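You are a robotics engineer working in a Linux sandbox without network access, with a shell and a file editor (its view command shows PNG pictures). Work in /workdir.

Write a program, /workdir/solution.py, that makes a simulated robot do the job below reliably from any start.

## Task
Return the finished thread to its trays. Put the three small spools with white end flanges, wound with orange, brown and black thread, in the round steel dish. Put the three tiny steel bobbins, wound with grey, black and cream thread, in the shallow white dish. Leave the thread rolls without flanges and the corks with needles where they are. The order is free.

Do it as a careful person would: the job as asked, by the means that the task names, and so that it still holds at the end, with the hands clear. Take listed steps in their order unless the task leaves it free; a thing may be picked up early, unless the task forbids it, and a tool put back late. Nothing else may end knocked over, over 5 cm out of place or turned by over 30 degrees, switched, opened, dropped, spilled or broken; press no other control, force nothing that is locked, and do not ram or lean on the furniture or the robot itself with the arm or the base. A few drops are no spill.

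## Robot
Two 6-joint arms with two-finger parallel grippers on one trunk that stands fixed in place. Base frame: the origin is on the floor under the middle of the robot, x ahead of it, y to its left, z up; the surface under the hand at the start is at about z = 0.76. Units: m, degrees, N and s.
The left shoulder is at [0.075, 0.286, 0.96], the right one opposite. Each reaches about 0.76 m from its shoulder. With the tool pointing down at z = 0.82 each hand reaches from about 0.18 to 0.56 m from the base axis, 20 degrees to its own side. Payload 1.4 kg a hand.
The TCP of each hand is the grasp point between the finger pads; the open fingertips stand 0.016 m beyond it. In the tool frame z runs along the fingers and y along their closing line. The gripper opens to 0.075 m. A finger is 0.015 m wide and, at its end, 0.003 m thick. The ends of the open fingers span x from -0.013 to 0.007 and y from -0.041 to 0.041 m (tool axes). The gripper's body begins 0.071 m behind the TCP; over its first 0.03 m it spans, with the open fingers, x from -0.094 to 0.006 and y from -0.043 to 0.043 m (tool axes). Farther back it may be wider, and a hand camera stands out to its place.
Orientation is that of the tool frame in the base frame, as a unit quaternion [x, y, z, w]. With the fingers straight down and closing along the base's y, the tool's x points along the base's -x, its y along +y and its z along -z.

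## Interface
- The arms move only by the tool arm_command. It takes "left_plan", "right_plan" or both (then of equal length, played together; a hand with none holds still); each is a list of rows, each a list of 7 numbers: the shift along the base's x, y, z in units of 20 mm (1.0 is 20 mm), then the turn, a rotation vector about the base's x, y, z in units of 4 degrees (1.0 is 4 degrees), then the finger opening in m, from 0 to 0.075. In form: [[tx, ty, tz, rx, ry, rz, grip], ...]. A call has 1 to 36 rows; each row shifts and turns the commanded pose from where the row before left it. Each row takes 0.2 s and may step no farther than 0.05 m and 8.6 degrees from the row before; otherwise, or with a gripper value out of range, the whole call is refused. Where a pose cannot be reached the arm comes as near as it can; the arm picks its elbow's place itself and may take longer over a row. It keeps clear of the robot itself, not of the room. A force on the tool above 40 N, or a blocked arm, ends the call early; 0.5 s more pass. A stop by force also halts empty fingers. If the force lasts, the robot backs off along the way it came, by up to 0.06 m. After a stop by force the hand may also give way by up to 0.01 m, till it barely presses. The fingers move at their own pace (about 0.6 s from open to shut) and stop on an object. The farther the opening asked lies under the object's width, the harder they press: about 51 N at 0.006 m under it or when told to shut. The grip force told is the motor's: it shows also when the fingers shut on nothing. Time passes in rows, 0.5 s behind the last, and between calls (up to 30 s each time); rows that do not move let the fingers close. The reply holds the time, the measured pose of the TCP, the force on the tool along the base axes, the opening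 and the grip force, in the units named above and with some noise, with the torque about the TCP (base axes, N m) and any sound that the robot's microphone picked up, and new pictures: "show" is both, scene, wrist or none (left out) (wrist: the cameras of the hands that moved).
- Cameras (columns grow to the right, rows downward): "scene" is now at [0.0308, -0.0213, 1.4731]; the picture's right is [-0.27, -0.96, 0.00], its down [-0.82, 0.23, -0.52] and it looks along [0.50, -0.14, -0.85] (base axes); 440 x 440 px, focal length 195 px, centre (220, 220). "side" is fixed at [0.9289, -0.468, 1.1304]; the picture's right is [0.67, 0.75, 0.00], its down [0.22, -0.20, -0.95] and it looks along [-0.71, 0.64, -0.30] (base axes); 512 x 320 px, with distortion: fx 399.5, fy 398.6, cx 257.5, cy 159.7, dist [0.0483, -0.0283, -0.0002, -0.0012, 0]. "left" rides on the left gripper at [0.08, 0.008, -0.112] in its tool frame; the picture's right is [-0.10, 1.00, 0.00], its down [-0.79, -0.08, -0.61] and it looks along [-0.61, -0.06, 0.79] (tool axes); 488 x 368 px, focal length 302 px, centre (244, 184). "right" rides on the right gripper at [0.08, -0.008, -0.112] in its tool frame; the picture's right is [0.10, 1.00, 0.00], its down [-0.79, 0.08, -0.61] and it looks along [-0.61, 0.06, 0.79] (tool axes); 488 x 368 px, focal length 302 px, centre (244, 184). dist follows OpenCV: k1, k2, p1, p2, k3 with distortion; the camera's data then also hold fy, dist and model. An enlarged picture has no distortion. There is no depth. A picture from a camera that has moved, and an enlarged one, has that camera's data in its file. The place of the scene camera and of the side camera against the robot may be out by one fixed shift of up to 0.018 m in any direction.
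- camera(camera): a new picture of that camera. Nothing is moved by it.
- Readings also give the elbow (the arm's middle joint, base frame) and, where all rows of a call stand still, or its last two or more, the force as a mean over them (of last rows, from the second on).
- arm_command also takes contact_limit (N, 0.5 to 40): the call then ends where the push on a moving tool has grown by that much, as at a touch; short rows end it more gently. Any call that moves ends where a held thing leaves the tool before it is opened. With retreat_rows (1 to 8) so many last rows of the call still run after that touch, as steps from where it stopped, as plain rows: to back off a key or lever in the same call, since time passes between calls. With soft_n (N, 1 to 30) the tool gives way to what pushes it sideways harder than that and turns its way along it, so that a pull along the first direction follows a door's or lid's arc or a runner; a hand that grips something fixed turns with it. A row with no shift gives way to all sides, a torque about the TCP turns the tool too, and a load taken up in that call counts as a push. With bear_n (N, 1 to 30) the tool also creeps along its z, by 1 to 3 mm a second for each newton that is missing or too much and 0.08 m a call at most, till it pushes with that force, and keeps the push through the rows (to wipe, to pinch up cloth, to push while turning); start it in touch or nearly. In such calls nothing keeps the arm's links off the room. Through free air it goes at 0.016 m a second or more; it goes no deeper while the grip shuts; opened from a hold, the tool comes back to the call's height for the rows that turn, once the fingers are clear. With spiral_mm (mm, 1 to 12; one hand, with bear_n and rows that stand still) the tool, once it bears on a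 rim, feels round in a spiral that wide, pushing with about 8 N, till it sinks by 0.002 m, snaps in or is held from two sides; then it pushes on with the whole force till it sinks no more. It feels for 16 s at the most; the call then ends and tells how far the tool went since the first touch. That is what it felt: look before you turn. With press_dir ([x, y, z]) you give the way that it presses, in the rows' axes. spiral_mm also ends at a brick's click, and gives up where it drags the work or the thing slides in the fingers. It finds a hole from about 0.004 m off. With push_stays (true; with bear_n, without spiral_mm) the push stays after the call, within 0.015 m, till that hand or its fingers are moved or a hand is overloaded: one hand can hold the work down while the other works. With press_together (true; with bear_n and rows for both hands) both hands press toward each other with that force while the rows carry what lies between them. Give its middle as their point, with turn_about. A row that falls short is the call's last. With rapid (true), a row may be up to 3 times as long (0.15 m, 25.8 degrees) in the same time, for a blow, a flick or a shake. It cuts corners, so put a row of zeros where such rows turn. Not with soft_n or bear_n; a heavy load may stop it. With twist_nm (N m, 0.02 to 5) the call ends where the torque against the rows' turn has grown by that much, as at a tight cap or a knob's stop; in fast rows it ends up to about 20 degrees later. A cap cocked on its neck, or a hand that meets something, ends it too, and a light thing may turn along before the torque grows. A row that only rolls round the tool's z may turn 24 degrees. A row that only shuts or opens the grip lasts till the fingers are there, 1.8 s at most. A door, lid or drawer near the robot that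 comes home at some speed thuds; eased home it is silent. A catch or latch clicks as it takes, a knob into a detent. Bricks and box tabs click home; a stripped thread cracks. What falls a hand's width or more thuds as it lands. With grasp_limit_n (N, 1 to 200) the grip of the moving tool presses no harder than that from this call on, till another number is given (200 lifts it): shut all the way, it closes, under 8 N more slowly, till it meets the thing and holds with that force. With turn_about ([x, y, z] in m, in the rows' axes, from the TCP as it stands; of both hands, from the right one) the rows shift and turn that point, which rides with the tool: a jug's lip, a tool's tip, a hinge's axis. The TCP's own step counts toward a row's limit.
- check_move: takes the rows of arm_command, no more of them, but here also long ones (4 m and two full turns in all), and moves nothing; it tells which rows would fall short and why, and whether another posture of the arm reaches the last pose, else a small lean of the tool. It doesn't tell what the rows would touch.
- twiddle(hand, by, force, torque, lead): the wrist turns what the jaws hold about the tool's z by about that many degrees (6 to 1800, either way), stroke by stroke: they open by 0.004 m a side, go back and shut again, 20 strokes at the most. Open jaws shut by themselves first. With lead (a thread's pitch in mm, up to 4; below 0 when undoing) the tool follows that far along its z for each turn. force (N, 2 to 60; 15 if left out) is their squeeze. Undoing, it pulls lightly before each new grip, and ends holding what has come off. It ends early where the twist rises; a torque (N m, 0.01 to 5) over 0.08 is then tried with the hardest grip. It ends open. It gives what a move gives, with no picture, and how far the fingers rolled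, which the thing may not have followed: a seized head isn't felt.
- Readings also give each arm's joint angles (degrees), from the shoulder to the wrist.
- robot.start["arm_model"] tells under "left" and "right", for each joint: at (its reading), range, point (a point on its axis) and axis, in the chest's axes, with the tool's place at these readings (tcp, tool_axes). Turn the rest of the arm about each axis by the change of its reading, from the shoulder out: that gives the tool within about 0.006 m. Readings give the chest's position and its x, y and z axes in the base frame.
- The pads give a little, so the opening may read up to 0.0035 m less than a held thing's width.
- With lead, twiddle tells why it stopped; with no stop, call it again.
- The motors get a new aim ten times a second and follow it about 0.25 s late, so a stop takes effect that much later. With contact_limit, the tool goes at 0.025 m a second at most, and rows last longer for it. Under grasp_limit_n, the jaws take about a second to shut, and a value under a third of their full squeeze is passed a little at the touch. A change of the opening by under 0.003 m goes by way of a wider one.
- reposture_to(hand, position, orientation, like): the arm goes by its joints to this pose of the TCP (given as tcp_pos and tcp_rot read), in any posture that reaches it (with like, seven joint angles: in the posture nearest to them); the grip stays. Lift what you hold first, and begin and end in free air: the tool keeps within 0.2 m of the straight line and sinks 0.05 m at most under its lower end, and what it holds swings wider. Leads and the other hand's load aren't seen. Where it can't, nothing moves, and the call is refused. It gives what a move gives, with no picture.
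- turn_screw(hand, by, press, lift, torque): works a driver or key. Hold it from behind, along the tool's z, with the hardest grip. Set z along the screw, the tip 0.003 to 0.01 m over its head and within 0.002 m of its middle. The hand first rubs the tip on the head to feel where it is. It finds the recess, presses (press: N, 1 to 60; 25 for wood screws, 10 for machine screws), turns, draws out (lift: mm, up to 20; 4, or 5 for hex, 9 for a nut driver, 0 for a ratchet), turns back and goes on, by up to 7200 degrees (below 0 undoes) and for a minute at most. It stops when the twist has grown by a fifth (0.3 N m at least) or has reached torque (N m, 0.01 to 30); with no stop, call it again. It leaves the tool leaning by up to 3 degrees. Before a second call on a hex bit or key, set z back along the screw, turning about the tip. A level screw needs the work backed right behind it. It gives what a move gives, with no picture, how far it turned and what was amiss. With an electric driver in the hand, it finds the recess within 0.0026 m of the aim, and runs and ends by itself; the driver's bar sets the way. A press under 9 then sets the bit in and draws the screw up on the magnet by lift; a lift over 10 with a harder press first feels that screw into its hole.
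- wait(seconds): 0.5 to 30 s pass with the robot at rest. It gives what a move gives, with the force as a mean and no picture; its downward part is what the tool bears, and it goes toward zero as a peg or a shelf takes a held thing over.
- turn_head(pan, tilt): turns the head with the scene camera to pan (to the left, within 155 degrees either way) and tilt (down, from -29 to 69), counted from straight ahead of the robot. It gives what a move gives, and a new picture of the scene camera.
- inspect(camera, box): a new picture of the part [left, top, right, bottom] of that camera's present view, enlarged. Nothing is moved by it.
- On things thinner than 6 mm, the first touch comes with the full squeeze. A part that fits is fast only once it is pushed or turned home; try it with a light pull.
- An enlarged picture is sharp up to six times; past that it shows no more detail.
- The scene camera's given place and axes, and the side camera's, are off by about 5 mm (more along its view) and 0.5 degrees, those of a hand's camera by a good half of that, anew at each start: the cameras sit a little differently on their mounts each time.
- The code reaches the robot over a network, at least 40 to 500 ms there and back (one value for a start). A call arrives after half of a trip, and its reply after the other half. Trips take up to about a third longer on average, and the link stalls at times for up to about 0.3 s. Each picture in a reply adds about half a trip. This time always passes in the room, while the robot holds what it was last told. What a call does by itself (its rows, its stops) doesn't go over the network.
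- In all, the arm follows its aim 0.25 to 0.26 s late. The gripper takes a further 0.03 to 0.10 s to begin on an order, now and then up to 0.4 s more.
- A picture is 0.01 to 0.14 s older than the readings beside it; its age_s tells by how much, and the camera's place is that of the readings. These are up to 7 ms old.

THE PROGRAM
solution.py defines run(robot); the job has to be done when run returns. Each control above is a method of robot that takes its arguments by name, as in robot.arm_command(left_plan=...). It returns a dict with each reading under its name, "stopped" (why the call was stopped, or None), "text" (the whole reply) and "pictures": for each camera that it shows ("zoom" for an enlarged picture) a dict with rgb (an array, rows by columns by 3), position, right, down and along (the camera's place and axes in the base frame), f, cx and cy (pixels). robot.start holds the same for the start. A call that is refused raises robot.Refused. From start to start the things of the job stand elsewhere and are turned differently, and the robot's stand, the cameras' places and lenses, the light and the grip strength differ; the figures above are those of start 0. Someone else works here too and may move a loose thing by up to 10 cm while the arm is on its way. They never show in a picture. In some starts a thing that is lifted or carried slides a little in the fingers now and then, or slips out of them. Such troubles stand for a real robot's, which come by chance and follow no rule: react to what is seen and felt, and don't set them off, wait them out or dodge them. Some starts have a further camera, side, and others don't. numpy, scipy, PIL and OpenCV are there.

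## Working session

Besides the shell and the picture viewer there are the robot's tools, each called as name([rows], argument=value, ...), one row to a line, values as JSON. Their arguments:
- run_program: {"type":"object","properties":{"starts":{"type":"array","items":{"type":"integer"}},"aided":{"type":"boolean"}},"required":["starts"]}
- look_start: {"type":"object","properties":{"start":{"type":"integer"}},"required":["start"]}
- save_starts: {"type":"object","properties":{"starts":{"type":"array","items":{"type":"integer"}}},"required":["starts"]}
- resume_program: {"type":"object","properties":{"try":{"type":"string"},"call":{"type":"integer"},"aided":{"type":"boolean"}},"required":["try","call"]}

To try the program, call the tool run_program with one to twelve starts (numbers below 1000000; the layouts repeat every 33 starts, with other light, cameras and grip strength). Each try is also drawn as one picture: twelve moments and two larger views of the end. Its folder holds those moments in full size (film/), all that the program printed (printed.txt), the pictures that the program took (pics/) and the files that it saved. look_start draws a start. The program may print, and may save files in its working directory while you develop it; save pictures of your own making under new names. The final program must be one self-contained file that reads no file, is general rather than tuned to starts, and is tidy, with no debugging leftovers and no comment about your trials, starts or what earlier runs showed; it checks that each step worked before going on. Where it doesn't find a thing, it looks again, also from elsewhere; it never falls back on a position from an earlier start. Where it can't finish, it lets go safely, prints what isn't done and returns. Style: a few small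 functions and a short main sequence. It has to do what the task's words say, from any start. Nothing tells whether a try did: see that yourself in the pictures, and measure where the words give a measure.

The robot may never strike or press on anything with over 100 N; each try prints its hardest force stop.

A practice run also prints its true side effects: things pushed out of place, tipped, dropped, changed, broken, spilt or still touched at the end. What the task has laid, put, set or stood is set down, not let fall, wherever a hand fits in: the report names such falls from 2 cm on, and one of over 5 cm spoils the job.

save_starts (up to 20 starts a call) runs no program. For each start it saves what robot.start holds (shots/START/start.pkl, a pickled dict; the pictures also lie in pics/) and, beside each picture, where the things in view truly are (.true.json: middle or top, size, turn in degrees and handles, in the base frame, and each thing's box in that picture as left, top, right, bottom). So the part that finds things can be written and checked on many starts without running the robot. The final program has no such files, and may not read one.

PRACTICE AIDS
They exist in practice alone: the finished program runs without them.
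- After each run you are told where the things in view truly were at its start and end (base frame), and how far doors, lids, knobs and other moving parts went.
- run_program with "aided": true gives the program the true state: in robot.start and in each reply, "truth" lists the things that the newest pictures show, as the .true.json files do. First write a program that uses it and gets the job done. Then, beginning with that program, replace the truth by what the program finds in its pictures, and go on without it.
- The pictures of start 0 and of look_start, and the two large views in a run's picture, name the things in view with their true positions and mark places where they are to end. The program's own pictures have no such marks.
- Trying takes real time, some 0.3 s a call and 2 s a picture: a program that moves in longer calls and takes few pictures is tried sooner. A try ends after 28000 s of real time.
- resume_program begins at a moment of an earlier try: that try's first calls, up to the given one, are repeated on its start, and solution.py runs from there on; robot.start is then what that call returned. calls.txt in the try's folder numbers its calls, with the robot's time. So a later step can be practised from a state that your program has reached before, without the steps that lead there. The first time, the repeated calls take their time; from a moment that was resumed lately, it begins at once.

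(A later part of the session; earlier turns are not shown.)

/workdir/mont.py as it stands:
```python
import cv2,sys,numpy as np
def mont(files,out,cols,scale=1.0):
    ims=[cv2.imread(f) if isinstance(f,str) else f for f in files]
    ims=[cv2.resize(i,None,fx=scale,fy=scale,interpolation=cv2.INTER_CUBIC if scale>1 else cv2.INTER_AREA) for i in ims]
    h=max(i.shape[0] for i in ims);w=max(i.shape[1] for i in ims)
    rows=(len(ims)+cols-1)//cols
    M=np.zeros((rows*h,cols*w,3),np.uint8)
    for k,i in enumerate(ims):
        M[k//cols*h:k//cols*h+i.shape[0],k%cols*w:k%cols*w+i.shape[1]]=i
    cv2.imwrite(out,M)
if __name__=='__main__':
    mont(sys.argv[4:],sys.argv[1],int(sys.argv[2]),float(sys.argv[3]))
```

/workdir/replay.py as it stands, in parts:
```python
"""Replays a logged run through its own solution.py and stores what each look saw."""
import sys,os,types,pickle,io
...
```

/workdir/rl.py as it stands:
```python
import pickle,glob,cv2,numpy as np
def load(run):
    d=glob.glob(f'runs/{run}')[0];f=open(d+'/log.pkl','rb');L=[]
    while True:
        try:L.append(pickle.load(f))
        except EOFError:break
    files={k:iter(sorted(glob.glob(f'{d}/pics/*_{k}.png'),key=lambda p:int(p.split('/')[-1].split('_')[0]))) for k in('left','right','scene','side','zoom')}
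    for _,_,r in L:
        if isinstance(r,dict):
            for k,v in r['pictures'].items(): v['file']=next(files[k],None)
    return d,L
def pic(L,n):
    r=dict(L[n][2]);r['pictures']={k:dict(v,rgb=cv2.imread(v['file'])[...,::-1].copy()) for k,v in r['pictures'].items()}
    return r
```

View /workdir/v/a.png

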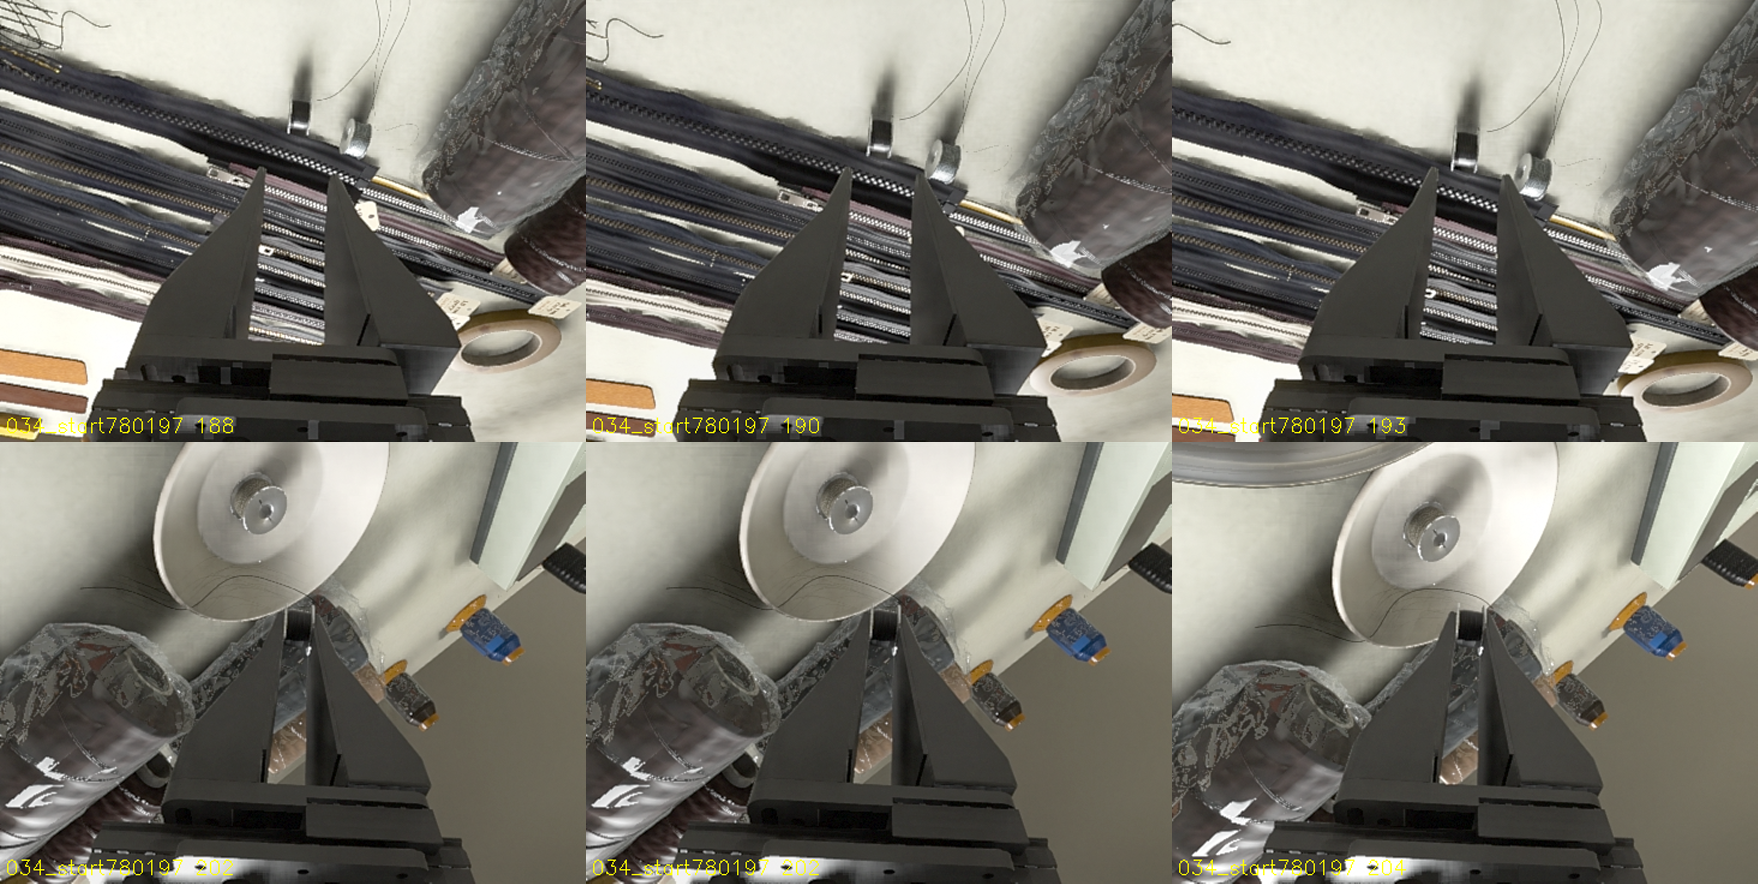

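```bash
cd /workdir && cat exp_head.py; cat exp_seq.py; cat kp.py; sed -n 200,212p runs/034_start780197/calls.txt | cut -c1-250; cat harness.py
```

```text
import numpy as np
def run(robot):
    def go(rows, lim=8, show='wrist'):
        r = robot.arm_command(left_plan=np.float64(rows).tolist(), grasp_limit_n=lim, show=show)
        print(np.round(np.sum(rows, axis=0)[:3] * 20), rows[-1][6], lim, '->', r['left_gripper_width'], r['left_finger_force'], r['left_tcp_pos'], r['left_force'], [(t['centre'], t['yaw'], t['tilt']) for t in r['truth'] if t['name'] == 'bobbin' and t['centre'] != [0.372, -0.1, 0.766] and t['centre'][1] < 0.05], r['stopped'])
        return r
    z = lambda g, n=3: [[0] * 6 + [g]] * n
    np.set_printoptions(precision=1, suppress=True, linewidth=200)
    def seq(g, lim, n, wide=0.029):
        v = []
        for i in range(n):
            a = robot.arm_command(left_plan=z(wide, 1), grasp_limit_n=8)
            r = robot.arm_command(left_plan=z(g), grasp_limit_n=lim)
            v.append('%.1f/%.0f/%.1f' % (r['left_gripper_width'] * 1e3, r['left_finger_force'], np.linalg.norm(np.subtract(r['left_tcp_pos'], a['left_tcp_pos'])) * 1e3))
            if abs(r['left_gripper_width'] - .0111) > .0007: break
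        print(g, lim, *v)
        return abs(r['left_gripper_width'] - .0111) <= .0007
from rl import *
from core import *
import core,sys,time
from mont import mont
np.set_printoptions(precision=1,suppress=True,linewidth=200)
KN={k.name:k for k in (SPOOL,BOBBIN,STEEL_DISH,WHITE_DISH,BARE_TABLE)}
TK={'thread spool':SPOOL,'bobbin':BOBBIN,'bobbin dish':STEEL_DISH,'button dish':WHITE_DISH}
def th(t): return t and Thing(KN[t[0]],*t[1:])
def keeps(d):
    f=open(d+'/keep.pkl','rb')
    while True:
        try:yield pickle.load(f)
        except EOFError:return
def tops_of(k): return [View(cv2.imdecode(t[0],1),*t[1:]) for t in k[2]]
def aims(run):
    d,L=load(run)
    for k in keeps(d):
        if k[0]=='scene': sc=k;continue
        _,n,side,mount,off,skew,ld,thing=k
        if n>=len(L) or side not in L[n][2]['pictures']: continue
        h=Hand.__new__(Hand);h.side,h.reading,h.mount,h.offset,h.skew,h.load=side,pic(L,n),mount,off,Rotation.from_rotvec(skew),th(ld)
        h.command=lambda *a,**k:None;h.shoulder=np.array([.06,.3 if side=='left' else -.3,.96])
        yield n,sc,h,th(thing)
def view_of(h):
    view=replace(View.of(h.reading['pictures'][h.side]),pose=h.mount)
    view.clear=view.uncovered([*gripper_parts(h.width)[:3],*h.held()],7)
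    return view.moved(h.tool)
def draw(v,things,cols=((0,0,255),(0,255,0)),text='',sc=1):
    im=cv2.resize(v.rgb[...,::-1],None,fx=sc,fy=sc,interpolation=cv2.INTER_CUBIC)
    if v.clear is not None: cv2.drawContours(im,[c*sc for c in cv2.findContours(np.uint8(v.clear),cv2.RETR_LIST,cv2.CHAIN_APPROX_SIMPLE)[0]],-1,(255,100,0),1)
    for t,c in zip(things,list(cols)+[cols[-1]]*20):
        for p in v.drawn(t.outline(v.eye))[0]: cv2.circle(im,tuple(int(x) for x in p*sc),1,c,-1)
    cv2.putText(im,text,(4,im.shape[0]-8),0,.55,(0,255,255),1)
    return im
def truth(L,a,b):
    T={}
    for n in range(max(a,0),b+1):
        for t in L[n][2].get('truth',[]):
            if t['name'] in TK: T[t['name'],tuple(np.round(np.array(t['centre'])/.004))]=t
    o=[]
    for t in T.values():
        y=np.radians(t['yaw']+90);tl=np.radians(t['tilt'])
        o.append(Thing(TK[t['name']],np.array(t['centre']),np.array([np.cos(y)*np.sin(tl),np.sin(y)*np.sin(tl),np.cos(tl)])))
    return o
200 528.6 s arm_command
201 531.1 s arm_command
202 532.0 s arm_command
203 536.1 s arm_command
204 537.0 s arm_command
205 541.3 s arm_command
206 542.9 s arm_command
207 546.8 s arm_command
208 548.9 s arm_command
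209 555.8 s arm_command
210 558.0 s turn_head
211 558.3 s inspect
212 558.6 s inspect


# ================================================================ DEV HARNESS
import pickle as _pk, time as _time, traceback as _tb
np.set_printoptions(precision=1, suppress=True, linewidth=200)
_run = run
_STATE = dict(n=0, t=0, out=None)
def _say(*a):
    print('[%d %.0fs]' % (_STATE['n'], _STATE['t']), *a, file=_STATE['out'], flush=True)
def _p(pose): return np.r_[pose[:2] * 1e3, (pose[2] - TABLE) * 1e3, np.degrees(pose[3:])]
class _Rec:
    def __init__(s, robot):
        s.r, s.start, s.Refused, s.f = robot, robot.start, robot.Refused, open('log.pkl', 'wb')
        s.dump('start', {}, robot.start)
    def dump(s, name, kw, r):
        if isinstance(r, dict):
            r = dict(r); r['pictures'] = {k: {a: b for a, b in v.items() if a != 'rgb'} for k, v in r.get('pictures', {}).items()}
            _STATE['t'] = r.get('time_s', _STATE['t'])
        _pk.dump((name, kw, r), s.f); s.f.flush()
    def __getattr__(s, name):
        def call(**kw):
            _STATE['n'] += 1
            try: r = getattr(s.r, name)(**kw)
            except s.r.Refused as e:
                s.dump(name, kw, str(e)); _say('REFUSED', e); raise
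            s.dump(name, kw, r)
            if r.get('stopped') or 'sound' in r['text'] or 'short' in r['text']: _say('NOTE', r.get('stopped'), [l for l in r['text'].split('\n') if 'sound' in l or 'short' in l])
            return r
        return call
def _wrap(owner, name, after):
    f = owner[name] if isinstance(owner, dict) else getattr(owner, name)
    def g(*a, **k):
        r = f(*a, **k); after(r, *a, **k); return r
    owner.__setitem__(name, g) if isinstance(owner, dict) else setattr(owner, name, g)
def _th(t): return '%s%s%s %.2f' % (t.kind.name[:2], _p(np.r_[t.centre]), 'U' if abs(t.axis[2]) > .9 else '%d/%d' % (np.degrees(np.arctan2(t.axis[1], t.axis[0])) % 180, np.degrees(np.arcsin(t.axis[2]))), t.score)
_wrap(Head, 'survey', lambda r, *a: _say('SCENE', a[1:3], ' | '.join(_th(t) for t in [*r.dishes.values(), *r.reels])))
_wrap(globals(), 'choose_grasp', lambda r, *a: _say('GRASP', r[0].side, _p(r[1].pose), 'open %.0f cost %.1f' % (r[1].opening * 1e3, r[1].cost)))
_wrap(globals(), 'plan_release', lambda r, h, *a: h.load and _say('RELEASE', r.thing.kind.name, _p(r.pose), 'cost %.1f' % r.cost))
_wrap(Hand, 'locate', lambda r, h, *a: _say('  look', '%.2f' % a[0].likeness(a[1].moved(h.tool)), 'off', h.offset * 1e3, 'skew', h.skew.as_rotvec(degrees=True), 'at', _p(h.pose)))
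_wrap(Hand, 'shift', lambda r, h, g, *a, **k: _say('  shift z%.0f' % ((g[2] - TABLE) * 1e3), (_p(h.pose) - _p(g))[:3], 'F', h.reading[h.side + '_force']))
_wrap(Hand, 'grip', lambda r, h, o: _say('  grip %.1f -> %.1f' % (o * 1e3, h.width * 1e3), _p(h.pose)))
_wrap(globals(), 'fitted', lambda r, t, v, *a, **k: v[0].clear is not None and _say('  fit', t.kind.name, (r.centre - t.centre) * 1e3, '%.2f %.2f' % (r.score, v[0].support(r))))
_wrap(Trouble, '__init__', lambda r, s, *a: 'know this' in a[0] or _say('TROUBLE', *a))
def _plain(t): return t and (t.kind.name, t.centre, t.axis, t.score)
def _keep(*a): _pk.dump(a, _STATE['keep']); _STATE['keep'].flush()
_wrap(Head, 'survey', lambda r, *a: _keep('scene', _STATE['n'], [(cv2.imencode('.png', t.rgb)[1], t.pose, t.f, t.centre) for t in r.tops], [_plain(t) for t in [*r.dishes.values(), *r.reels]]))
_aim = Hand.aim_at
def _aim_at(h, scene, thing, *a, **k):
    _keep('aim', _STATE['n'] + 1, h.side, h.mount, h.offset, h.skew.as_rotvec(), _plain(h.load), _plain(thing))
    return _aim(h, scene, thing, *a, **k)
Hand.aim_at = _aim_at
def run(robot):
    _STATE['keep'] = open('keep.pkl', 'wb')
    _STATE['out'] = open('dev.txt', 'w')
    try: _run(_Rec(robot))
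    except Exception: print(_tb.format_exc())
```

```bash
cd /workdir && python3 - <<'E'
from kp import *
d,L=load('034_start780197')
calls=[L[n][1] for n in (206,207,208)]
open('solution.py','w').write('''import numpy as np
CALLS=%r
def run(robot):
    def rep(tag,r):
        print(tag,r['time_s'],r['right_gripper_width'],r['right_tcp_pos'],r['right_force'],[(t['name'][:3],t['centre'],t['yaw'],t['tilt']) for t in r['truth'] if t['name'] in('bobbin','button dish') and t['centre'][1]>0],[l for l in r['text'].split('\\n') if 'sound' in l])
    rep('start',robot.camera(camera='right')|{k:robot.start[k] for k in ('time_s','right_gripper_width','right_tcp_pos','right_force')})
    for c in CALLS:
        rep('call',robot.arm_command(**c,show='both'))
''' % calls)
E
head -c 600 solution.py
```

```text
import numpy as np
CALLS=[{'right_plan': [[0.0, 0.0, 0.0, 0.0, 0.0, 0.0, 0.019999999999999997], [0.0, 0.0, 0.0, 0.0, 0.0, 0.0, 0.019999999999999997], [0.0, 0.0, 0.0, 0.0, 0.0, 0.0, 0.019999999999999997]], 'grasp_limit_n': 8}, {'right_plan': [[0.0, 0.0, 0.2500000000000002, 0.0, 0.0, 0.0, 0.019999999999999997], [-0.09708248519054163, -0.1750461945791551, 0.33006724834424017, 0.0, 0.0, 0.0, 0.019999999999999997], [-0.09708248519054163, -0.1750461945791551, 0.3300672483442346, 0.0, 0.0, 0.0, 0.019999999999999997], [-0.09708248519054163, -0.1750461945791544, 0.33006724834424017, 0.0, 0.0, 0.0, 0.01
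```

resume_program(try="034_start780197", call=205, aided=true)

```text
start 780197: the program ran to its end; ended at 550 s after 4 calls; force stops 0; side effects: none; picture: runs/035_start780197/film.png
truly, at the start (base frame, m): thread spool middle [0.382, -0.003, 0.777], turned -96.0 degrees; bobbin dish middle [0.455, 0.13, 0.781], turned -90.0 degrees; thread spool middle [0.526, 0.002, 0.777], turned -94.0 degrees; thread spool middle [0.461, -0.003, 0.777], turned -96.0 degrees; bobbin middle [0.527, -0.106, 0.77], turned -86.0 degrees; button dish middle [0.59, 0.11, 0.772], turned -90.0 degrees; bobbin middle [0.491, -0.104, 0.77], turned -75.0 degrees; bobbin middle [0.451, -0.064, 0.766], turned -164.0 degrees; sewing needle middle [0.346, -0.111, 0.787], turned 56.0 degrees; sewing needle middle [0.341, -0.102, 0.785], turned 57.0 degrees; sewing needle middle [0.344, -0.116, 0.781], turned 56.0 degrees; sewing needle middle [0.339, -0.121, 0.779], turned 57.0 degrees; sewing needle middle [0.345, -0.108, 0.78], turned 56.0 degrees; printed needle cork middle [0.295, -0.111, 0.775], turned 64.0 degrees; sewing needle middle [0.344, -0.098, 0.777], turned 57.0 degrees; sewing needle middle [0.339, -0.112, 0.774], turned 57.0 degrees
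truly, at the end (base frame, m): thread spool middle [0.418, 0.111, 0.791], turned -152.0 degrees; bobbin dish middle [0.455, 0.13, 0.781], turned -90.0 degrees; thread spool middle [0.456, 0.163, 0.791], turned -138.0 degrees; thread spool middle [0.472, 0.103, 0.791], turned -124.0 degrees; bobbin middle [0.527, -0.106, 0.77], turned -86.0 degrees; button dish middle [0.59, 0.11, 0.772], turned -90.0 degrees; bobbin middle [0.613, 0.102, 0.775], turned 66.0 degrees; bobbin middle [0.583, 0.106, 0.774], turned 180.0 degrees; thread end middle [0.594, 0.079, 0.772]; wrapped thread roll middle [0.61, -0.047, 0.79], turned -90.0 degrees; bag lining middle [0.384, 0.416, 0.775], its own corners [[0.277, 0.535, 0.774], [0.282, 0.303, 0.774], [0.475, 0.302, 0.776], [0.47, 0.535, 0.776]], 100% lying open; wrapped thread roll middle [0.707, 0.052, 0.789], turned -90.0 degrees; felt-covered pressing board middle [0.38, 0.42, 0.767], turned -90.0 degrees; waxed thread roll middle [0.685, -0.096, 0.787], turned -90.0 degrees; sewing needle middle [0.408, -0.048, 0.785], turned 43.0 degrees; zip tape middle [0.526, -0.134, 0.764], turned to -0.2 degrees (shut 0.0, open 100.0)
truly, parts that move: zip pull turns from 0 (shut) to 165 (open) degrees: -0 at the start, -0 to -0 on the way, -0 at the end; zip slider slides from 0 (shut) to 312 (open) mm: -0 at the start, -0 to -0 on the way, -0 at the end; zip tape turns from 0 (shut) to 100 (open) degrees: 0 at the start, 0 to 0 on the way, 0 at the end; zip tape turns from 0 (shut) to 100 (open) degrees: 0 at the start, 0 to 0 on the way, 0 at the end; zip tape turns from 0 (shut) to 100 (open) degrees: -0 at the start, -0 to -0 on the way, -0 at the end; zip tape turns from 0 (shut) to 100 (open) degrees: 0 at the start, 0 to 0 on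 the way, 0 at the end; zip tape turns from 0 (shut) to 100 (open) degrees: 0 at the start, 0 to 0 on the way, 0 at the end; zip tape turns from 0 (shut) to 100 (open) degrees: -0 at the start, -0 to -0 on the way, -0 at the end
start 541.3 0.011 [0.5885, 0.0987, 0.8132] [-3.1, -2.2, 0.7] [('but', [0.59, 0.11, 0.772], -90.0, 0), ('bob', [0.601, 0.092, 0.789], -139.0, 49), ('bob', [0.583, 0.106, 0.774], 180.0, 0)] []
call 543.2 0.0199 [0.5883, 0.099, 0.8132] [-3.9, -3.8, 0.8] [('but', [0.59, 0.11, 0.772], -90.0, 0), ('bob', [0.615, 0.108, 0.775], 30.0, 169), ('bob', [0.583, 0.106, 0.774], 180.0, 0)] []
call 547.3 0.0199 [0.574, 0.074, 0.8551] [7.1, 4.2, -0.6] [('but', [0.59, 0.11, 0.772], -90.0, 0), ('bob', [0.613, 0.102, 0.775], 66.0, 169), ('bob', [0.583, 0.106, 0.774], 180.0, 0)] []
call 549.8 0.0001 [0.5737, 0.0739, 0.8551] [3.7, 2.2, -0.7] [('but', [0.59, 0.11, 0.772], -90.0, 0), ('bob', [0.613, 0.102, 0.775], 66.0, 169), ('bob', [0.583, 0.106, 0.774], 180.0, 0)] []
```

```bash
cd /workdir && ls runs/035_start780197/pics | tail -20; python3 - <<'E'
from kp import *
import glob
ims=[cv2.imread(f) for f in sorted(glob.glob('runs/035_start780197/pics/*right.png'))[-4:]]
mont(ims,'v/a.png',2,1.8)
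E
```

```text
241_right.json
241_right.png
242_right.json
242_right.png
242_scene.json
242_scene.png
243_right.json
243_right.png
243_scene.json
243_scene.png
244_right.json
244_right.png
244_scene.json
244_scene.png
```

View /workdir/v/a.png

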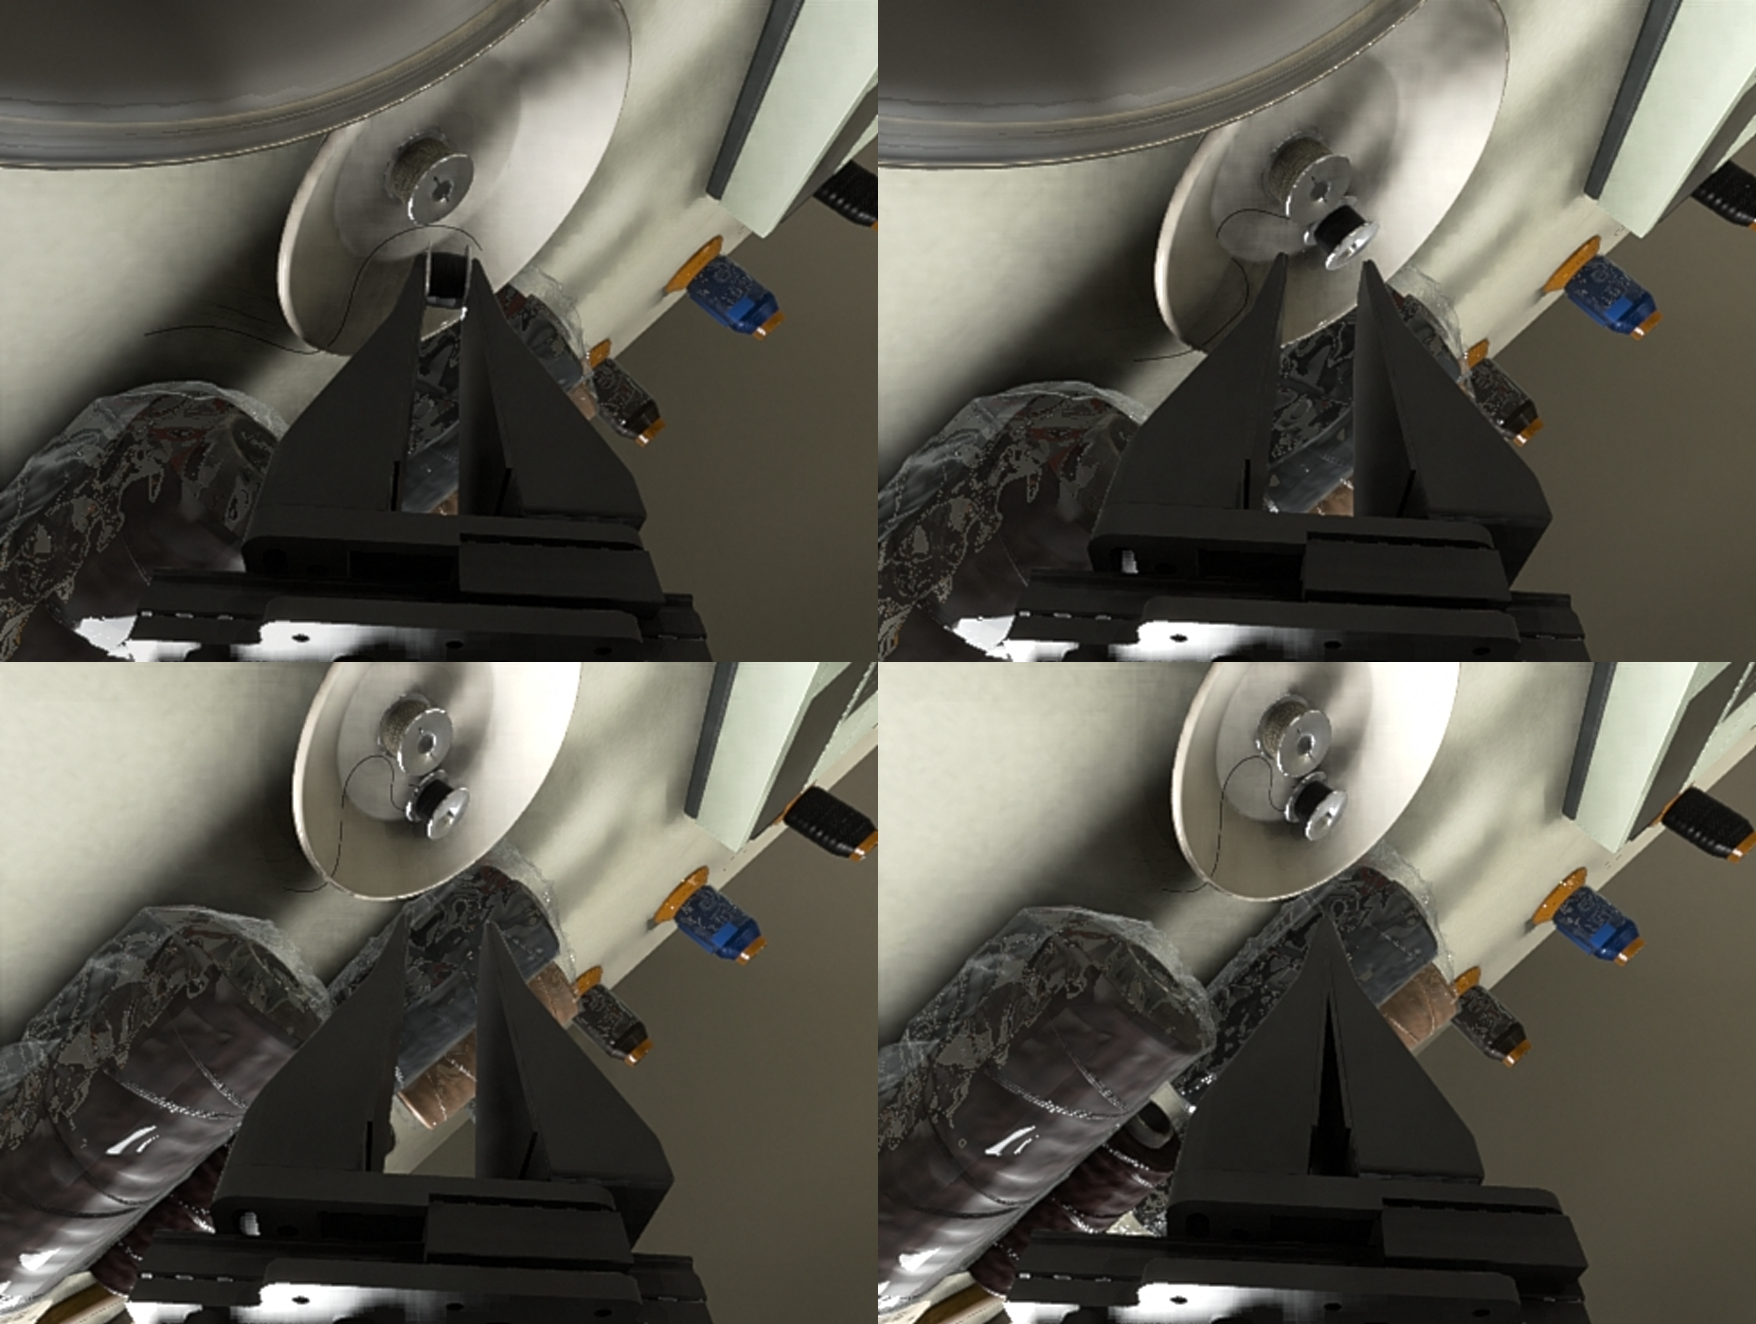

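```bash
cd /workdir && cat > solution.py <<'E'
def run(robot):
    print(robot.start['text'][-300:])
    for c in ('right','scene'):
        r=robot.camera(camera=c)
        print([(t['name'][:8],t['centre'],t.get('yaw'),t.get('tilt')) for t in r['truth'] if t['name'] in('bobbin','button dish','thread end') and t['centre'][1]>0])
E
python3 - <<'E'
from kp import *
d,L=load('034_start780197')
for n in (205,206,207,208,209): print(n,L[n][2]['text'][:900].replace('\n',' | '))
E
```

```text
205 time_s: 541.3 | left_tcp_pos: [0.3311, 0.3739, 0.8872] | left_tcp_rot: [0.005, 1.0, 0.01, -0.019] | left_force: [0.0, -0.1, 0.2] | left_ft_torque: [0.0, -0.01, 0.01] | left_gripper_width: 0.0002 | left_finger_force: 0.1 | left_joint angles: [-12.2, 16.5, 0.0, 107.6, 57.9, 91.7, -12.8] | left_elbow: [0.1535, 0.3193, 1.2142] | right_tcp_pos: [0.5884, 0.0984, 0.8132] | right_tcp_rot: [0.285, 0.868, 0.312, 0.26] | right_force: [-3.4, -2.2, 0.5] | right_ft_torque: [0.01, 0.0, 0.05] | right_gripper_width: 0.011 | right_finger_force: 24.6 | right_joint angles: [33.8, 63.7, 0.0, 61.2, 7.1, 91.3, 69.5] | right_elbow: [0.272, -0.1574, 1.0791] | right joints allow a turn about the tool's z of: [40.0, -190.0] | chest position: [0.0, 0.0001, 0.9599] | chest axes: [[1.0, 0.0, 0.0], [0.0, 1.0, 0.0], [0.0, 0.0, 1.0]] | head pan, tilt: [-40.1, 57.9]
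206 time_s: 542.9 | left_tcp_pos: [0.3311, 0.3738, 0.8872] | left_tcp_rot: [0.005, 1.0, 0.01, -0.019] | left_force: [0.9, 0.1, -0.5] | left_mean force: [0.0, -0.18, -0.06] | left_ft_torque: [-0.05, -0.01, -0.02] | left_gripper_width: 0.0002 | left_finger_force: 0.1 | left_joint angles: [-12.2, 16.5, 0.0, 107.6, 57.9, 91.7, -12.8] | left_elbow: [0.1535, 0.3193, 1.2142] | right_tcp_pos: [0.5882, 0.0987, 0.8132] | right_tcp_rot: [0.285, 0.868, 0.312, 0.26] | right_force: [-3.7, -2.9, 0.7] | right_mean force: [-4.8, -3.23, 0.68] | right_ft_torque: [-0.03, 0.03, -0.01] | right_gripper_width: 0.0201 | right_finger_force: 0.0 | right_joint angles: [33.8, 63.7, 0.0, 61.2, 7.1, 91.3, 69.6] | right_elbow: [0.272, -0.1574, 1.0791] | right joints allow a turn about the tool's z of: [40.0, -190.0] | chest position: [0.0, 0.0001, 0.9599] | chest axes: [[1.0, 0.0, 0.0], [0.0, 1.0, 0.0], [0.0, 0.0, 1.0]] | head pan, tilt: [-40.1, 57.9]
207 time_s: 546.8 | left_tcp_pos: [0.3311, 0.3738, 0.8874] | left_tcp_rot: [0.005, 1.0, 0.01, -0.019] | left_force: [-0.5, -0.6, -0.7] | left_ft_torque: [-0.01, 0.0, -0.01] | left_gripper_width: 0.0002 | left_finger_force: 0.0 | left_joint angles: [-12.2, 16.5, 0.0, 107.6, 57.9, 91.7, -12.8] | left_elbow: [0.1535, 0.3193, 1.2142] | right_tcp_pos: [0.5741, 0.0732, 0.8538] | right_tcp_rot: [0.286, 0.871, 0.308, 0.255] | right_force: [7.3, 4.5, -0.8] | right_ft_torque: [-0.06, 0.09, -0.01] | right_gripper_width: 0.0201 | right_finger_force: 0.0 | right_joint angles: [32.3, 53.5, 0.0, 70.6, 8.7, 90.1, 68.7] | right_elbow: [0.2564, -0.175, 1.1172] | right joints allow a turn about the tool's z of: [40.0, -190.0] | chest position: [0.0, 0.0001, 0.9599] | chest axes: [[1.0, 0.0, 0.0], [0.0, 1.0, 0.0], [0.0, 0.0, 1.0]] | head pan, tilt: [-40.1, 57.9]
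208 time_s: 548.9 | left_tcp_pos: [0.3311, 0.3738, 0.8874] | left_tcp_rot: [0.005, 1.0, 0.01, -0.019] | left_force: [-0.1, -0.5, -0.2] | left_mean force: [0.1, 0.03, 0.12] | left_ft_torque: [0.02, -0.01, 0.0] | left_gripper_width: 0.0002 | left_finger_force: 0.1 | left_joint angles: [-12.2, 16.5, 0.0, 107.6, 57.9, 91.7, -12.8] | left_elbow: [0.1535, 0.3193, 1.2142] | right_tcp_pos: [0.5728, 0.0732, 0.8527] | right_tcp_rot: [0.287, 0.871, 0.307, 0.255] | right_force: [4.0, 1.8, -0.7] | right_mean force: [5.36, 3.63, -1.41] | right_ft_torque: [-0.01, 0.07, 0.02] | right_gripper_width: 0.0002 | right_finger_force: 33.4 | right_joint angles: [32.4, 53.4, 0.0, 71.1, 8.4, 90.2, 68.7] | right_elbow: [0.2564, -0.175, 1.1172] | right joints allow a turn about the tool's z of: [40.0, -190.0] | chest position: [0.0, 0.0001, 0.9599] | chest axes: [[1.0, 0.0, 0.0], [0.0, 1.0, 0.0], [0.0, 0.0, 1.0]] | head pan, tilt: [-40.1, 57.9]
209 time_s: 555.8 | left_tcp_pos: [0.3311, 0.3738, 0.8874] | left_tcp_rot: [0.005, 1.0, 0.01, -0.019] | left_force: [0.3, -0.8, 0.3] | left_ft_torque: [0.03, -0.03, -0.01] | left_gripper_width: 0.0002 | left_finger_force: 0.0 | left_joint angles: [-12.2, 16.5, 0.0, 107.6, 57.9, 91.7, -12.8] | left_elbow: [0.1535, 0.3193, 1.2142] | right_tcp_pos: [0.3292, -0.3612, 0.9011] | right_tcp_rot: [0.004, 1.0, 0.003, 0.03] | right_force: [1.3, -0.6, 1.1] | right_ft_torque: [0.03, 0.04, -0.01] | right_gripper_width: 0.0002 | right_finger_force: 33.6 | right_joint angles: [-11.6, 9.8, 0.0, 111.6, 55.4, 89.0, -11.2] | right_elbow: [0.1216, -0.3112, 1.2211] | right joints allow a turn about the tool's z of: [130.0, -110.0] | chest position: [0.0, 0.0001, 0.9599] | chest axes: [[1.0, 0.0, 0.0], [0.0, 1.0, 0.0], [0.0, 0.0, 1.0]] | head pan, tilt: [-40.1, 57.9]
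```

resume_program(try="034_start780197", call=206, aided=true)

```text
start 780197: the program ran to its end; ended at 544 s after 2 calls; force stops 0; side effects: none; picture: runs/036_start780197/film.png
truly, at the start (base frame, m): thread spool middle [0.382, -0.003, 0.777], turned -96.0 degrees; bobbin dish middle [0.455, 0.13, 0.781], turned -90.0 degrees; thread spool middle [0.526, 0.002, 0.777], turned -94.0 degrees; thread spool middle [0.461, -0.003, 0.777], turned -96.0 degrees; bobbin middle [0.527, -0.106, 0.77], turned -86.0 degrees; button dish middle [0.59, 0.11, 0.772], turned -90.0 degrees; bobbin middle [0.491, -0.104, 0.77], turned -75.0 degrees; bobbin middle [0.451, -0.064, 0.766], turned -164.0 degrees; sewing needle middle [0.346, -0.111, 0.787], turned 56.0 degrees; sewing needle middle [0.341, -0.102, 0.785], turned 57.0 degrees; sewing needle middle [0.344, -0.116, 0.781], turned 56.0 degrees; sewing needle middle [0.339, -0.121, 0.779], turned 57.0 degrees; sewing needle middle [0.345, -0.108, 0.78], turned 56.0 degrees; printed needle cork middle [0.295, -0.111, 0.775], turned 64.0 degrees; sewing needle middle [0.344, -0.098, 0.777], turned 57.0 degrees; sewing needle middle [0.339, -0.112, 0.774], turned 57.0 degrees
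truly, at the end (base frame, m): thread spool middle [0.418, 0.111, 0.791], turned -152.0 degrees; bobbin dish middle [0.455, 0.13, 0.781], turned -90.0 degrees; thread spool middle [0.456, 0.163, 0.791], turned -138.0 degrees; thread spool middle [0.472, 0.103, 0.791], turned -124.0 degrees; bobbin middle [0.527, -0.106, 0.77], turned -86.0 degrees; button dish middle [0.59, 0.11, 0.772], turned -90.0 degrees; bobbin middle [0.642, 0.258, 0.766], turned -38.0 degrees; bobbin middle [0.583, 0.106, 0.774], turned 180.0 degrees; wrapped thread roll middle [0.707, 0.052, 0.789], turned -90.0 degrees; bag lining middle [0.384, 0.416, 0.775], its own corners [[0.277, 0.535, 0.774], [0.282, 0.303, 0.774], [0.475, 0.302, 0.776], [0.47, 0.535, 0.776]], 100% lying open; wrapped thread roll middle [0.61, -0.047, 0.79], turned -90.0 degrees; felt-covered pressing board middle [0.38, 0.42, 0.767], turned -90.0 degrees; waxed thread roll middle [0.685, -0.096, 0.787], turned -90.0 degrees; wrapped thread roll middle [0.803, 0.058, 0.791], turned -90.0 degrees; zip tape middle [0.584, -0.141, 0.761], turned to 0.0 degrees (shut 0.0, open 100.0); zip tape middle [0.526, -0.134, 0.764], turned to -0.2 degrees (shut 0.0, open 100.0)
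truly, parts that move: zip tape turns from 0 (shut) to 100 (open) degrees: 0 at the start, 0 to 0 on the way, 0 at the end; zip tape turns from 0 (shut) to 100 (open) degrees: 0 at the start, 0 to 0 on the way, 0 at the end; zip tape turns from 0 (shut) to 100 (open) degrees: -0.2 at the start, -0.2 to -0.2 on the way, -0.2 at the end
 0.1
right_joint angles: [33.8, 63.7, 0.0, 61.2, 7.1, 91.3, 69.6]
right_elbow: [0.2713, -0.1575, 1.0748]
right joints allow a turn about the tool's z of: [40.0, -190.0]
chest position: [0.0, 0.0001, 0.9599]
chest axes: [[1.0, 0.0, 0.0], [0.0, 1.0, 0.0], [0.0, 0.0, 1.0]]
head pan, tilt: [-40.1, 57.9]
[('button d', [0.59, 0.11, 0.772], -90.0, 0), ('bobbin', [0.642, 0.258, 0.766], -38.0, 0), ('bobbin', [0.583, 0.106, 0.774], 180.0, 0)]
[('button d', [0.59, 0.11, 0.772], -90.0, 0), ('bobbin', [0.642, 0.258, 0.766], -38.0, 0), ('bobbin', [0.583, 0.106, 0.774], 180.0, 0)]
```

```bash
cd /workdir && cat > solution.py <<'E'
import time,os
def run(robot):
    d=os.urandom(1)[0]/255
    time.sleep(d)
    r=robot.arm_command(right_plan=[[0]*6+[0.02]]*3,grasp_limit_n=8,show='both')
    print(round(d,2),r['right_gripper_width'],[(t['centre'],t.get('yaw'),t.get('tilt')) for t in r['truth'] if t['name'] in('bobbin',) and t['centre'][1]>0])
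E
python3 - <<'E'
from kp import *
import glob
for d in sorted(glob.glob('runs/034*')):
    d,L=load(d.split('/')[1]);o=[]
    for n in range(1,len(L)):
        name,kw,r=L[n]
        if name!='arm_command' or L[n-1][0]!='arm_command':continue
        s='left' if 'left_plan' in kw else 'right'
        p=L[n-1][2]
        if kw[s+'_plan'][0][6]>0 and len(kw[s+'_plan'])==3 and s+'_plan' in L[n-1][1] and L[n-1][1][s+'_plan'][0][6]==0:
            o.append('%.1f/%.0f'%(p[s+'_gripper_width']*1e3,p[s+'_finger_force']))
    print(d[-6:],*o)
E
```

```text
143928 51.0/10 33.1/10 33.5/11 19.9/10 11.2/10 11.0/21
224038 51.0/7 33.5/11 33.3/11 20.3/6 11.2/6 11.0/10
248950 50.6/12 33.6/6 33.2/11 20.2/7 10.7/26 10.9/25
372965 50.5/10 33.5/5 33.4/10 20.1/10 10.9/23 11.0/5
550098 51.0/11 33.2/10 33.3/10 20.4/7 10.8/11 11.3/6
631966 51.0/6 33.9/7 33.4/7 20.3/7 11.1/27 10.8/26
t68480 50.7/6 33.7/6 33.5/7 20.2/7 10.9/6 11.1/26
780197 50.8/6 33.7/9 33.6/7 20.0/7 11.0/25 11.3/26
789514 50.9/10 33.6/5 33.7/6 20.2/7 10.8/25 11.1/6
857723 50.7/7 33.9/8 33.6/7 20.4/12 10.9/27 11.1/6
```

resume_program(try="034_start780197", call=205, aided=true)

```text
start 780197: the program ran to its end; ended at 543 s after 1 calls; force stops 0; side effects: none; picture: runs/037_start780197/film.png
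truly, at the start (base frame, m): thread spool middle [0.382, -0.003, 0.777], turned -96.0 degrees; bobbin dish middle [0.455, 0.13, 0.781], turned -90.0 degrees; thread spool middle [0.526, 0.002, 0.777], turned -94.0 degrees; thread spool middle [0.461, -0.003, 0.777], turned -96.0 degrees; bobbin middle [0.527, -0.106, 0.77], turned -86.0 degrees; button dish middle [0.59, 0.11, 0.772], turned -90.0 degrees; bobbin middle [0.491, -0.104, 0.77], turned -75.0 degrees; bobbin middle [0.451, -0.064, 0.766], turned -164.0 degrees; sewing needle middle [0.346, -0.111, 0.787], turned 56.0 degrees; sewing needle middle [0.341, -0.102, 0.785], turned 57.0 degrees; sewing needle middle [0.344, -0.116, 0.781], turned 56.0 degrees; sewing needle middle [0.339, -0.121, 0.779], turned 57.0 degrees; sewing needle middle [0.345, -0.108, 0.78], turned 56.0 degrees; printed needle cork middle [0.295, -0.111, 0.775], turned 64.0 degrees; sewing needle middle [0.344, -0.098, 0.777], turned 57.0 degrees; sewing needle middle [0.339, -0.112, 0.774], turned 57.0 degrees
truly, at the end (base frame, m): thread spool middle [0.418, 0.111, 0.791], turned -152.0 degrees; bobbin dish middle [0.455, 0.13, 0.781], turned -90.0 degrees; thread spool middle [0.456, 0.163, 0.791], turned -138.0 degrees; thread spool middle [0.472, 0.103, 0.791], turned -124.0 degrees; bobbin middle [0.527, -0.106, 0.77], turned -86.0 degrees; button dish middle [0.59, 0.11, 0.772], turned -90.0 degrees; bobbin middle [0.615, 0.105, 0.775], turned 78.0 degrees; bobbin middle [0.583, 0.106, 0.774], turned 180.0 degrees; thread end middle [0.577, 0.072, 0.771]; wrapped thread roll middle [0.707, 0.052, 0.789], turned -90.0 degrees; bag lining middle [0.384, 0.416, 0.775], its own corners [[0.277, 0.535, 0.774], [0.282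, 0.303, 0.774], [0.475, 0.302, 0.776], [0.47, 0.535, 0.776]], 100% lying open; wrapped thread roll middle [0.61, -0.047, 0.79], turned -90.0 degrees; felt-covered pressing board middle [0.38, 0.42, 0.767], turned -90.0 degrees; waxed thread roll middle [0.685, -0.096, 0.787], turned -90.0 degrees; wrapped thread roll middle [0.803, 0.058, 0.791], turned -90.0 degrees; zip tape middle [0.584, -0.141, 0.761], turned to 0.0 degrees (shut 0.0, open 100.0)
truly, parts that move: zip tape turns from 0 (shut) to 100 (open) degrees: 0 at the start, 0 to 0 on the way, 0 at the end
0.19 0.0201 [([0.615, 0.105, 0.775], 78.0, 169), ([0.583, 0.106, 0.774], 180.0, 0)]
```

resume_program(try="034_start780197", call=205, aided=true)

```text
start 780197: the program ran to its end; ended at 543 s after 1 calls; force stops 0; side effects: none; picture: runs/038_start780197/film.png
truly, at the start (base frame, m): thread spool middle [0.382, -0.003, 0.777], turned -96.0 degrees; bobbin dish middle [0.455, 0.13, 0.781], turned -90.0 degrees; thread spool middle [0.526, 0.002, 0.777], turned -94.0 degrees; thread spool middle [0.461, -0.003, 0.777], turned -96.0 degrees; bobbin middle [0.527, -0.106, 0.77], turned -86.0 degrees; button dish middle [0.59, 0.11, 0.772], turned -90.0 degrees; bobbin middle [0.491, -0.104, 0.77], turned -75.0 degrees; bobbin middle [0.451, -0.064, 0.766], turned -164.0 degrees; sewing needle middle [0.346, -0.111, 0.787], turned 56.0 degrees; sewing needle middle [0.341, -0.102, 0.785], turned 57.0 degrees; sewing needle middle [0.344, -0.116, 0.781], turned 56.0 degrees; sewing needle middle [0.339, -0.121, 0.779], turned 57.0 degrees; sewing needle middle [0.345, -0.108, 0.78], turned 56.0 degrees; printed needle cork middle [0.295, -0.111, 0.775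], turned 64.0 degrees; sewing needle middle [0.344, -0.098, 0.777], turned 57.0 degrees; sewing needle middle [0.339, -0.112, 0.774], turned 57.0 degrees
truly, at the end (base frame, m): thread spool middle [0.418, 0.111, 0.791], turned -152.0 degrees; bobbin dish middle [0.455, 0.13, 0.781], turned -90.0 degrees; thread spool middle [0.456, 0.163, 0.791], turned -138.0 degrees; thread spool middle [0.472, 0.103, 0.791], turned -124.0 degrees; bobbin middle [0.527, -0.106, 0.77], turned -86.0 degrees; button dish middle [0.59, 0.11, 0.772], turned -90.0 degrees; bobbin middle [0.615, 0.105, 0.775], turned 78.0 degrees; bobbin middle [0.583, 0.106, 0.774], turned 180.0 degrees; thread end middle [0.577, 0.072, 0.771]; wrapped thread roll middle [0.707, 0.052, 0.789], turned -90.0 degrees; bag lining middle [0.384, 0.416, 0.775], its own corners [[0.277, 0.535, 0.774], [0.282, 0.303, 0.774], [0.475, 0.302, 0.776], [0.47, 0.535, 0.776]], 100% lying open; wrapped thread roll middle [0.61, -0.047, 0.79], turned -90.0 degrees; felt-covered pressing board middle [0.38, 0.42, 0.767], turned -90.0 degrees; waxed thread roll middle [0.685, -0.096, 0.787], turned -90.0 degrees; wrapped thread roll middle [0.803, 0.058, 0.791], turned -90.0 degrees; zip tape middle [0.584, -0.141, 0.761], turned to 0.0 degrees (shut 0.0, open 100.0)
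truly, parts that move: zip tape turns from 0 (shut) to 100 (open) degrees: 0 at the start, 0 to 0 on the way, 0 at the end
0.24 0.0201 [([0.615, 0.105, 0.775], 78.0, 169), ([0.583, 0.106, 0.774], 180.0, 0)]
```

resume_program(try="034_start780197", call=205, aided=true)

```text
start 780197: the program ran to its end; ended at 543 s after 1 calls; force stops 0; side effects: none; picture: runs/039_start780197/film.png
truly, at the start (base frame, m): thread spool middle [0.382, -0.003, 0.777], turned -96.0 degrees; bobbin dish middle [0.455, 0.13, 0.781], turned -90.0 degrees; thread spool middle [0.526, 0.002, 0.777], turned -94.0 degrees; thread spool middle [0.461, -0.003, 0.777], turned -96.0 degrees; bobbin middle [0.527, -0.106, 0.77], turned -86.0 degrees; button dish middle [0.59, 0.11, 0.772], turned -90.0 degrees; bobbin middle [0.491, -0.104, 0.77], turned -75.0 degrees; bobbin middle [0.451, -0.064, 0.766], turned -164.0 degrees; sewing needle middle [0.346, -0.111, 0.787], turned 56.0 degrees; sewing needle middle [0.341, -0.102, 0.785], turned 57.0 degrees; sewing needle middle [0.344, -0.116, 0.781], turned 56.0 degrees; sewing needle middle [0.339, -0.121, 0.779], turned 57.0 degrees; sewing needle middle [0.345, -0.108, 0.78], turned 56.0 degrees; printed needle cork middle [0.295, -0.111, 0.775], turned 64.0 degrees; sewing needle middle [0.344, -0.098, 0.777], turned 57.0 degrees; sewing needle middle [0.339, -0.112, 0.774], turned 57.0 degrees
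truly, at the end (base frame, m): thread spool middle [0.418, 0.111, 0.791], turned -152.0 degrees; bobbin dish middle [0.455, 0.13, 0.781], turned -90.0 degrees; thread spool middle [0.456, 0.163, 0.791], turned -138.0 degrees; thread spool middle [0.472, 0.103, 0.791], turned -124.0 degrees; bobbin middle [0.527, -0.106, 0.77], turned -86.0 degrees; button dish middle [0.59, 0.11, 0.772], turned -90.0 degrees; bobbin middle [0.584, 0.124, 0.779], turned -177.0 degrees; bobbin middle [0.583, 0.106, 0.774], turned -179.0 degrees; thread end middle [0.599, 0.079, 0.77]; wrapped thread roll middle [0.707, 0.052, 0.789], turned -90.0 degrees; bag lining middle [0.384, 0.416, 0.775], its own corners [[0.277, 0.535, 0.774], [0.282, 0.303, 0.774], [0.475, 0.302, 0.776], [0.47, 0.535, 0.776]], 100% lying open; wrapped thread roll middle [0.61, -0.047, 0.79], turned -90.0 degrees; felt-covered pressing board middle [0.38, 0.42, 0.767], turned -90.0 degrees; waxed thread roll middle [0.685, -0.096, 0.787], turned -90.0 degrees; wrapped thread roll middle [0.803, 0.058, 0.791], turned -90.0 degrees; zip tape middle [0.584, -0.141, 0.761], turned to 0.0 degrees (shut 0.0, open 100.0)
truly, parts that move: zip tape turns from 0 (shut) to 100 (open) degrees: 0 at the start, 0 to 0 on the way, 0 at the end
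0.12 0.0201 [([0.584, 0.124, 0.779], -177.0, 90), ([0.583, 0.106, 0.774], -179.0, 0)]
```

resume_program(try="034_start780197", call=205, aided=true)

```text
start 780197: the program ran to its end; ended at 544 s after 1 calls; force stops 0; side effects: none; picture: runs/040_start780197/film.png
truly, at the start (base frame, m): thread spool middle [0.382, -0.003, 0.777], turned -96.0 degrees; bobbin dish middle [0.455, 0.13, 0.781], turned -90.0 degrees; thread spool middle [0.526, 0.002, 0.777], turned -94.0 degrees; thread spool middle [0.461, -0.003, 0.777], turned -96.0 degrees; bobbin middle [0.527, -0.106, 0.77], turned -86.0 degrees; button dish middle [0.59, 0.11, 0.772], turned -90.0 degrees; bobbin middle [0.491, -0.104, 0.77], turned -75.0 degrees; bobbin middle [0.451, -0.064, 0.766], turned -164.0 degrees; sewing needle middle [0.346, -0.111, 0.787], turned 56.0 degrees; sewing needle middle [0.341, -0.102, 0.785], turned 57.0 degrees; sewing needle middle [0.344, -0.116, 0.781], turned 56.0 degrees; sewing needle middle [0.339, -0.121, 0.779], turned 57.0 degrees; sewing needle middle [0.345, -0.108, 0.78], turned 56.0 degrees; printed needle cork middle [0.295, -0.111, 0.775], turned 64.0 degrees; sewing needle middle [0.344, -0.098, 0.777], turned 57.0 degrees; sewing needle middle [0.339, -0.112, 0.774], turned 57.0 degrees
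truly, at the end (base frame, m): thread spool middle [0.418, 0.111, 0.791], turned -152.0 degrees; bobbin dish middle [0.455, 0.13, 0.781], turned -90.0 degrees; thread spool middle [0.456, 0.163, 0.791], turned -138.0 degrees; thread spool middle [0.472, 0.103, 0.791], turned -124.0 degrees; bobbin middle [0.527, -0.106, 0.77], turned -86.0 degrees; button dish middle [0.59, 0.11, 0.772], turned -90.0 degrees; bobbin middle [0.607, 0.097, 0.779], turned 142.0 degrees; bobbin middle [0.583, 0.106, 0.774], turned 180.0 degrees; thread end middle [0.594, 0.071, 0.771]; wrapped thread roll middle [0.707, 0.052, 0.789], turned -90.0 degrees; bag lining middle [0.384, 0.416, 0.775], its own corners [[0.277, 0.535, 0.774], [0.282, 0.303, 0.774], [0.475, 0.302, 0.776], [0.47, 0.535, 0.776]], 100% lying open; wrapped thread roll middle [0.61, -0.047, 0.79], turned -90.0 degrees; felt-covered pressing board middle [0.38, 0.42, 0.767], turned -90.0 degrees; waxed thread roll middle [0.685, -0.096, 0.787], turned -90.0 degrees; wrapped thread roll middle [0.803, 0.058, 0.791], turned -90.0 degrees; zip tape middle [0.584, -0.141, 0.761], turned to 0.0 degrees (shut 0.0, open 100.0)
truly, parts that move: zip tape turns from 0 (shut) to 100 (open) degrees: 0 at the start, 0 to 0 on the way, 0 at the end
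0.55 0.0201 [([0.607, 0.097, 0.779], 142.0, 90), ([0.583, 0.106, 0.774], 180.0, 0)]
```

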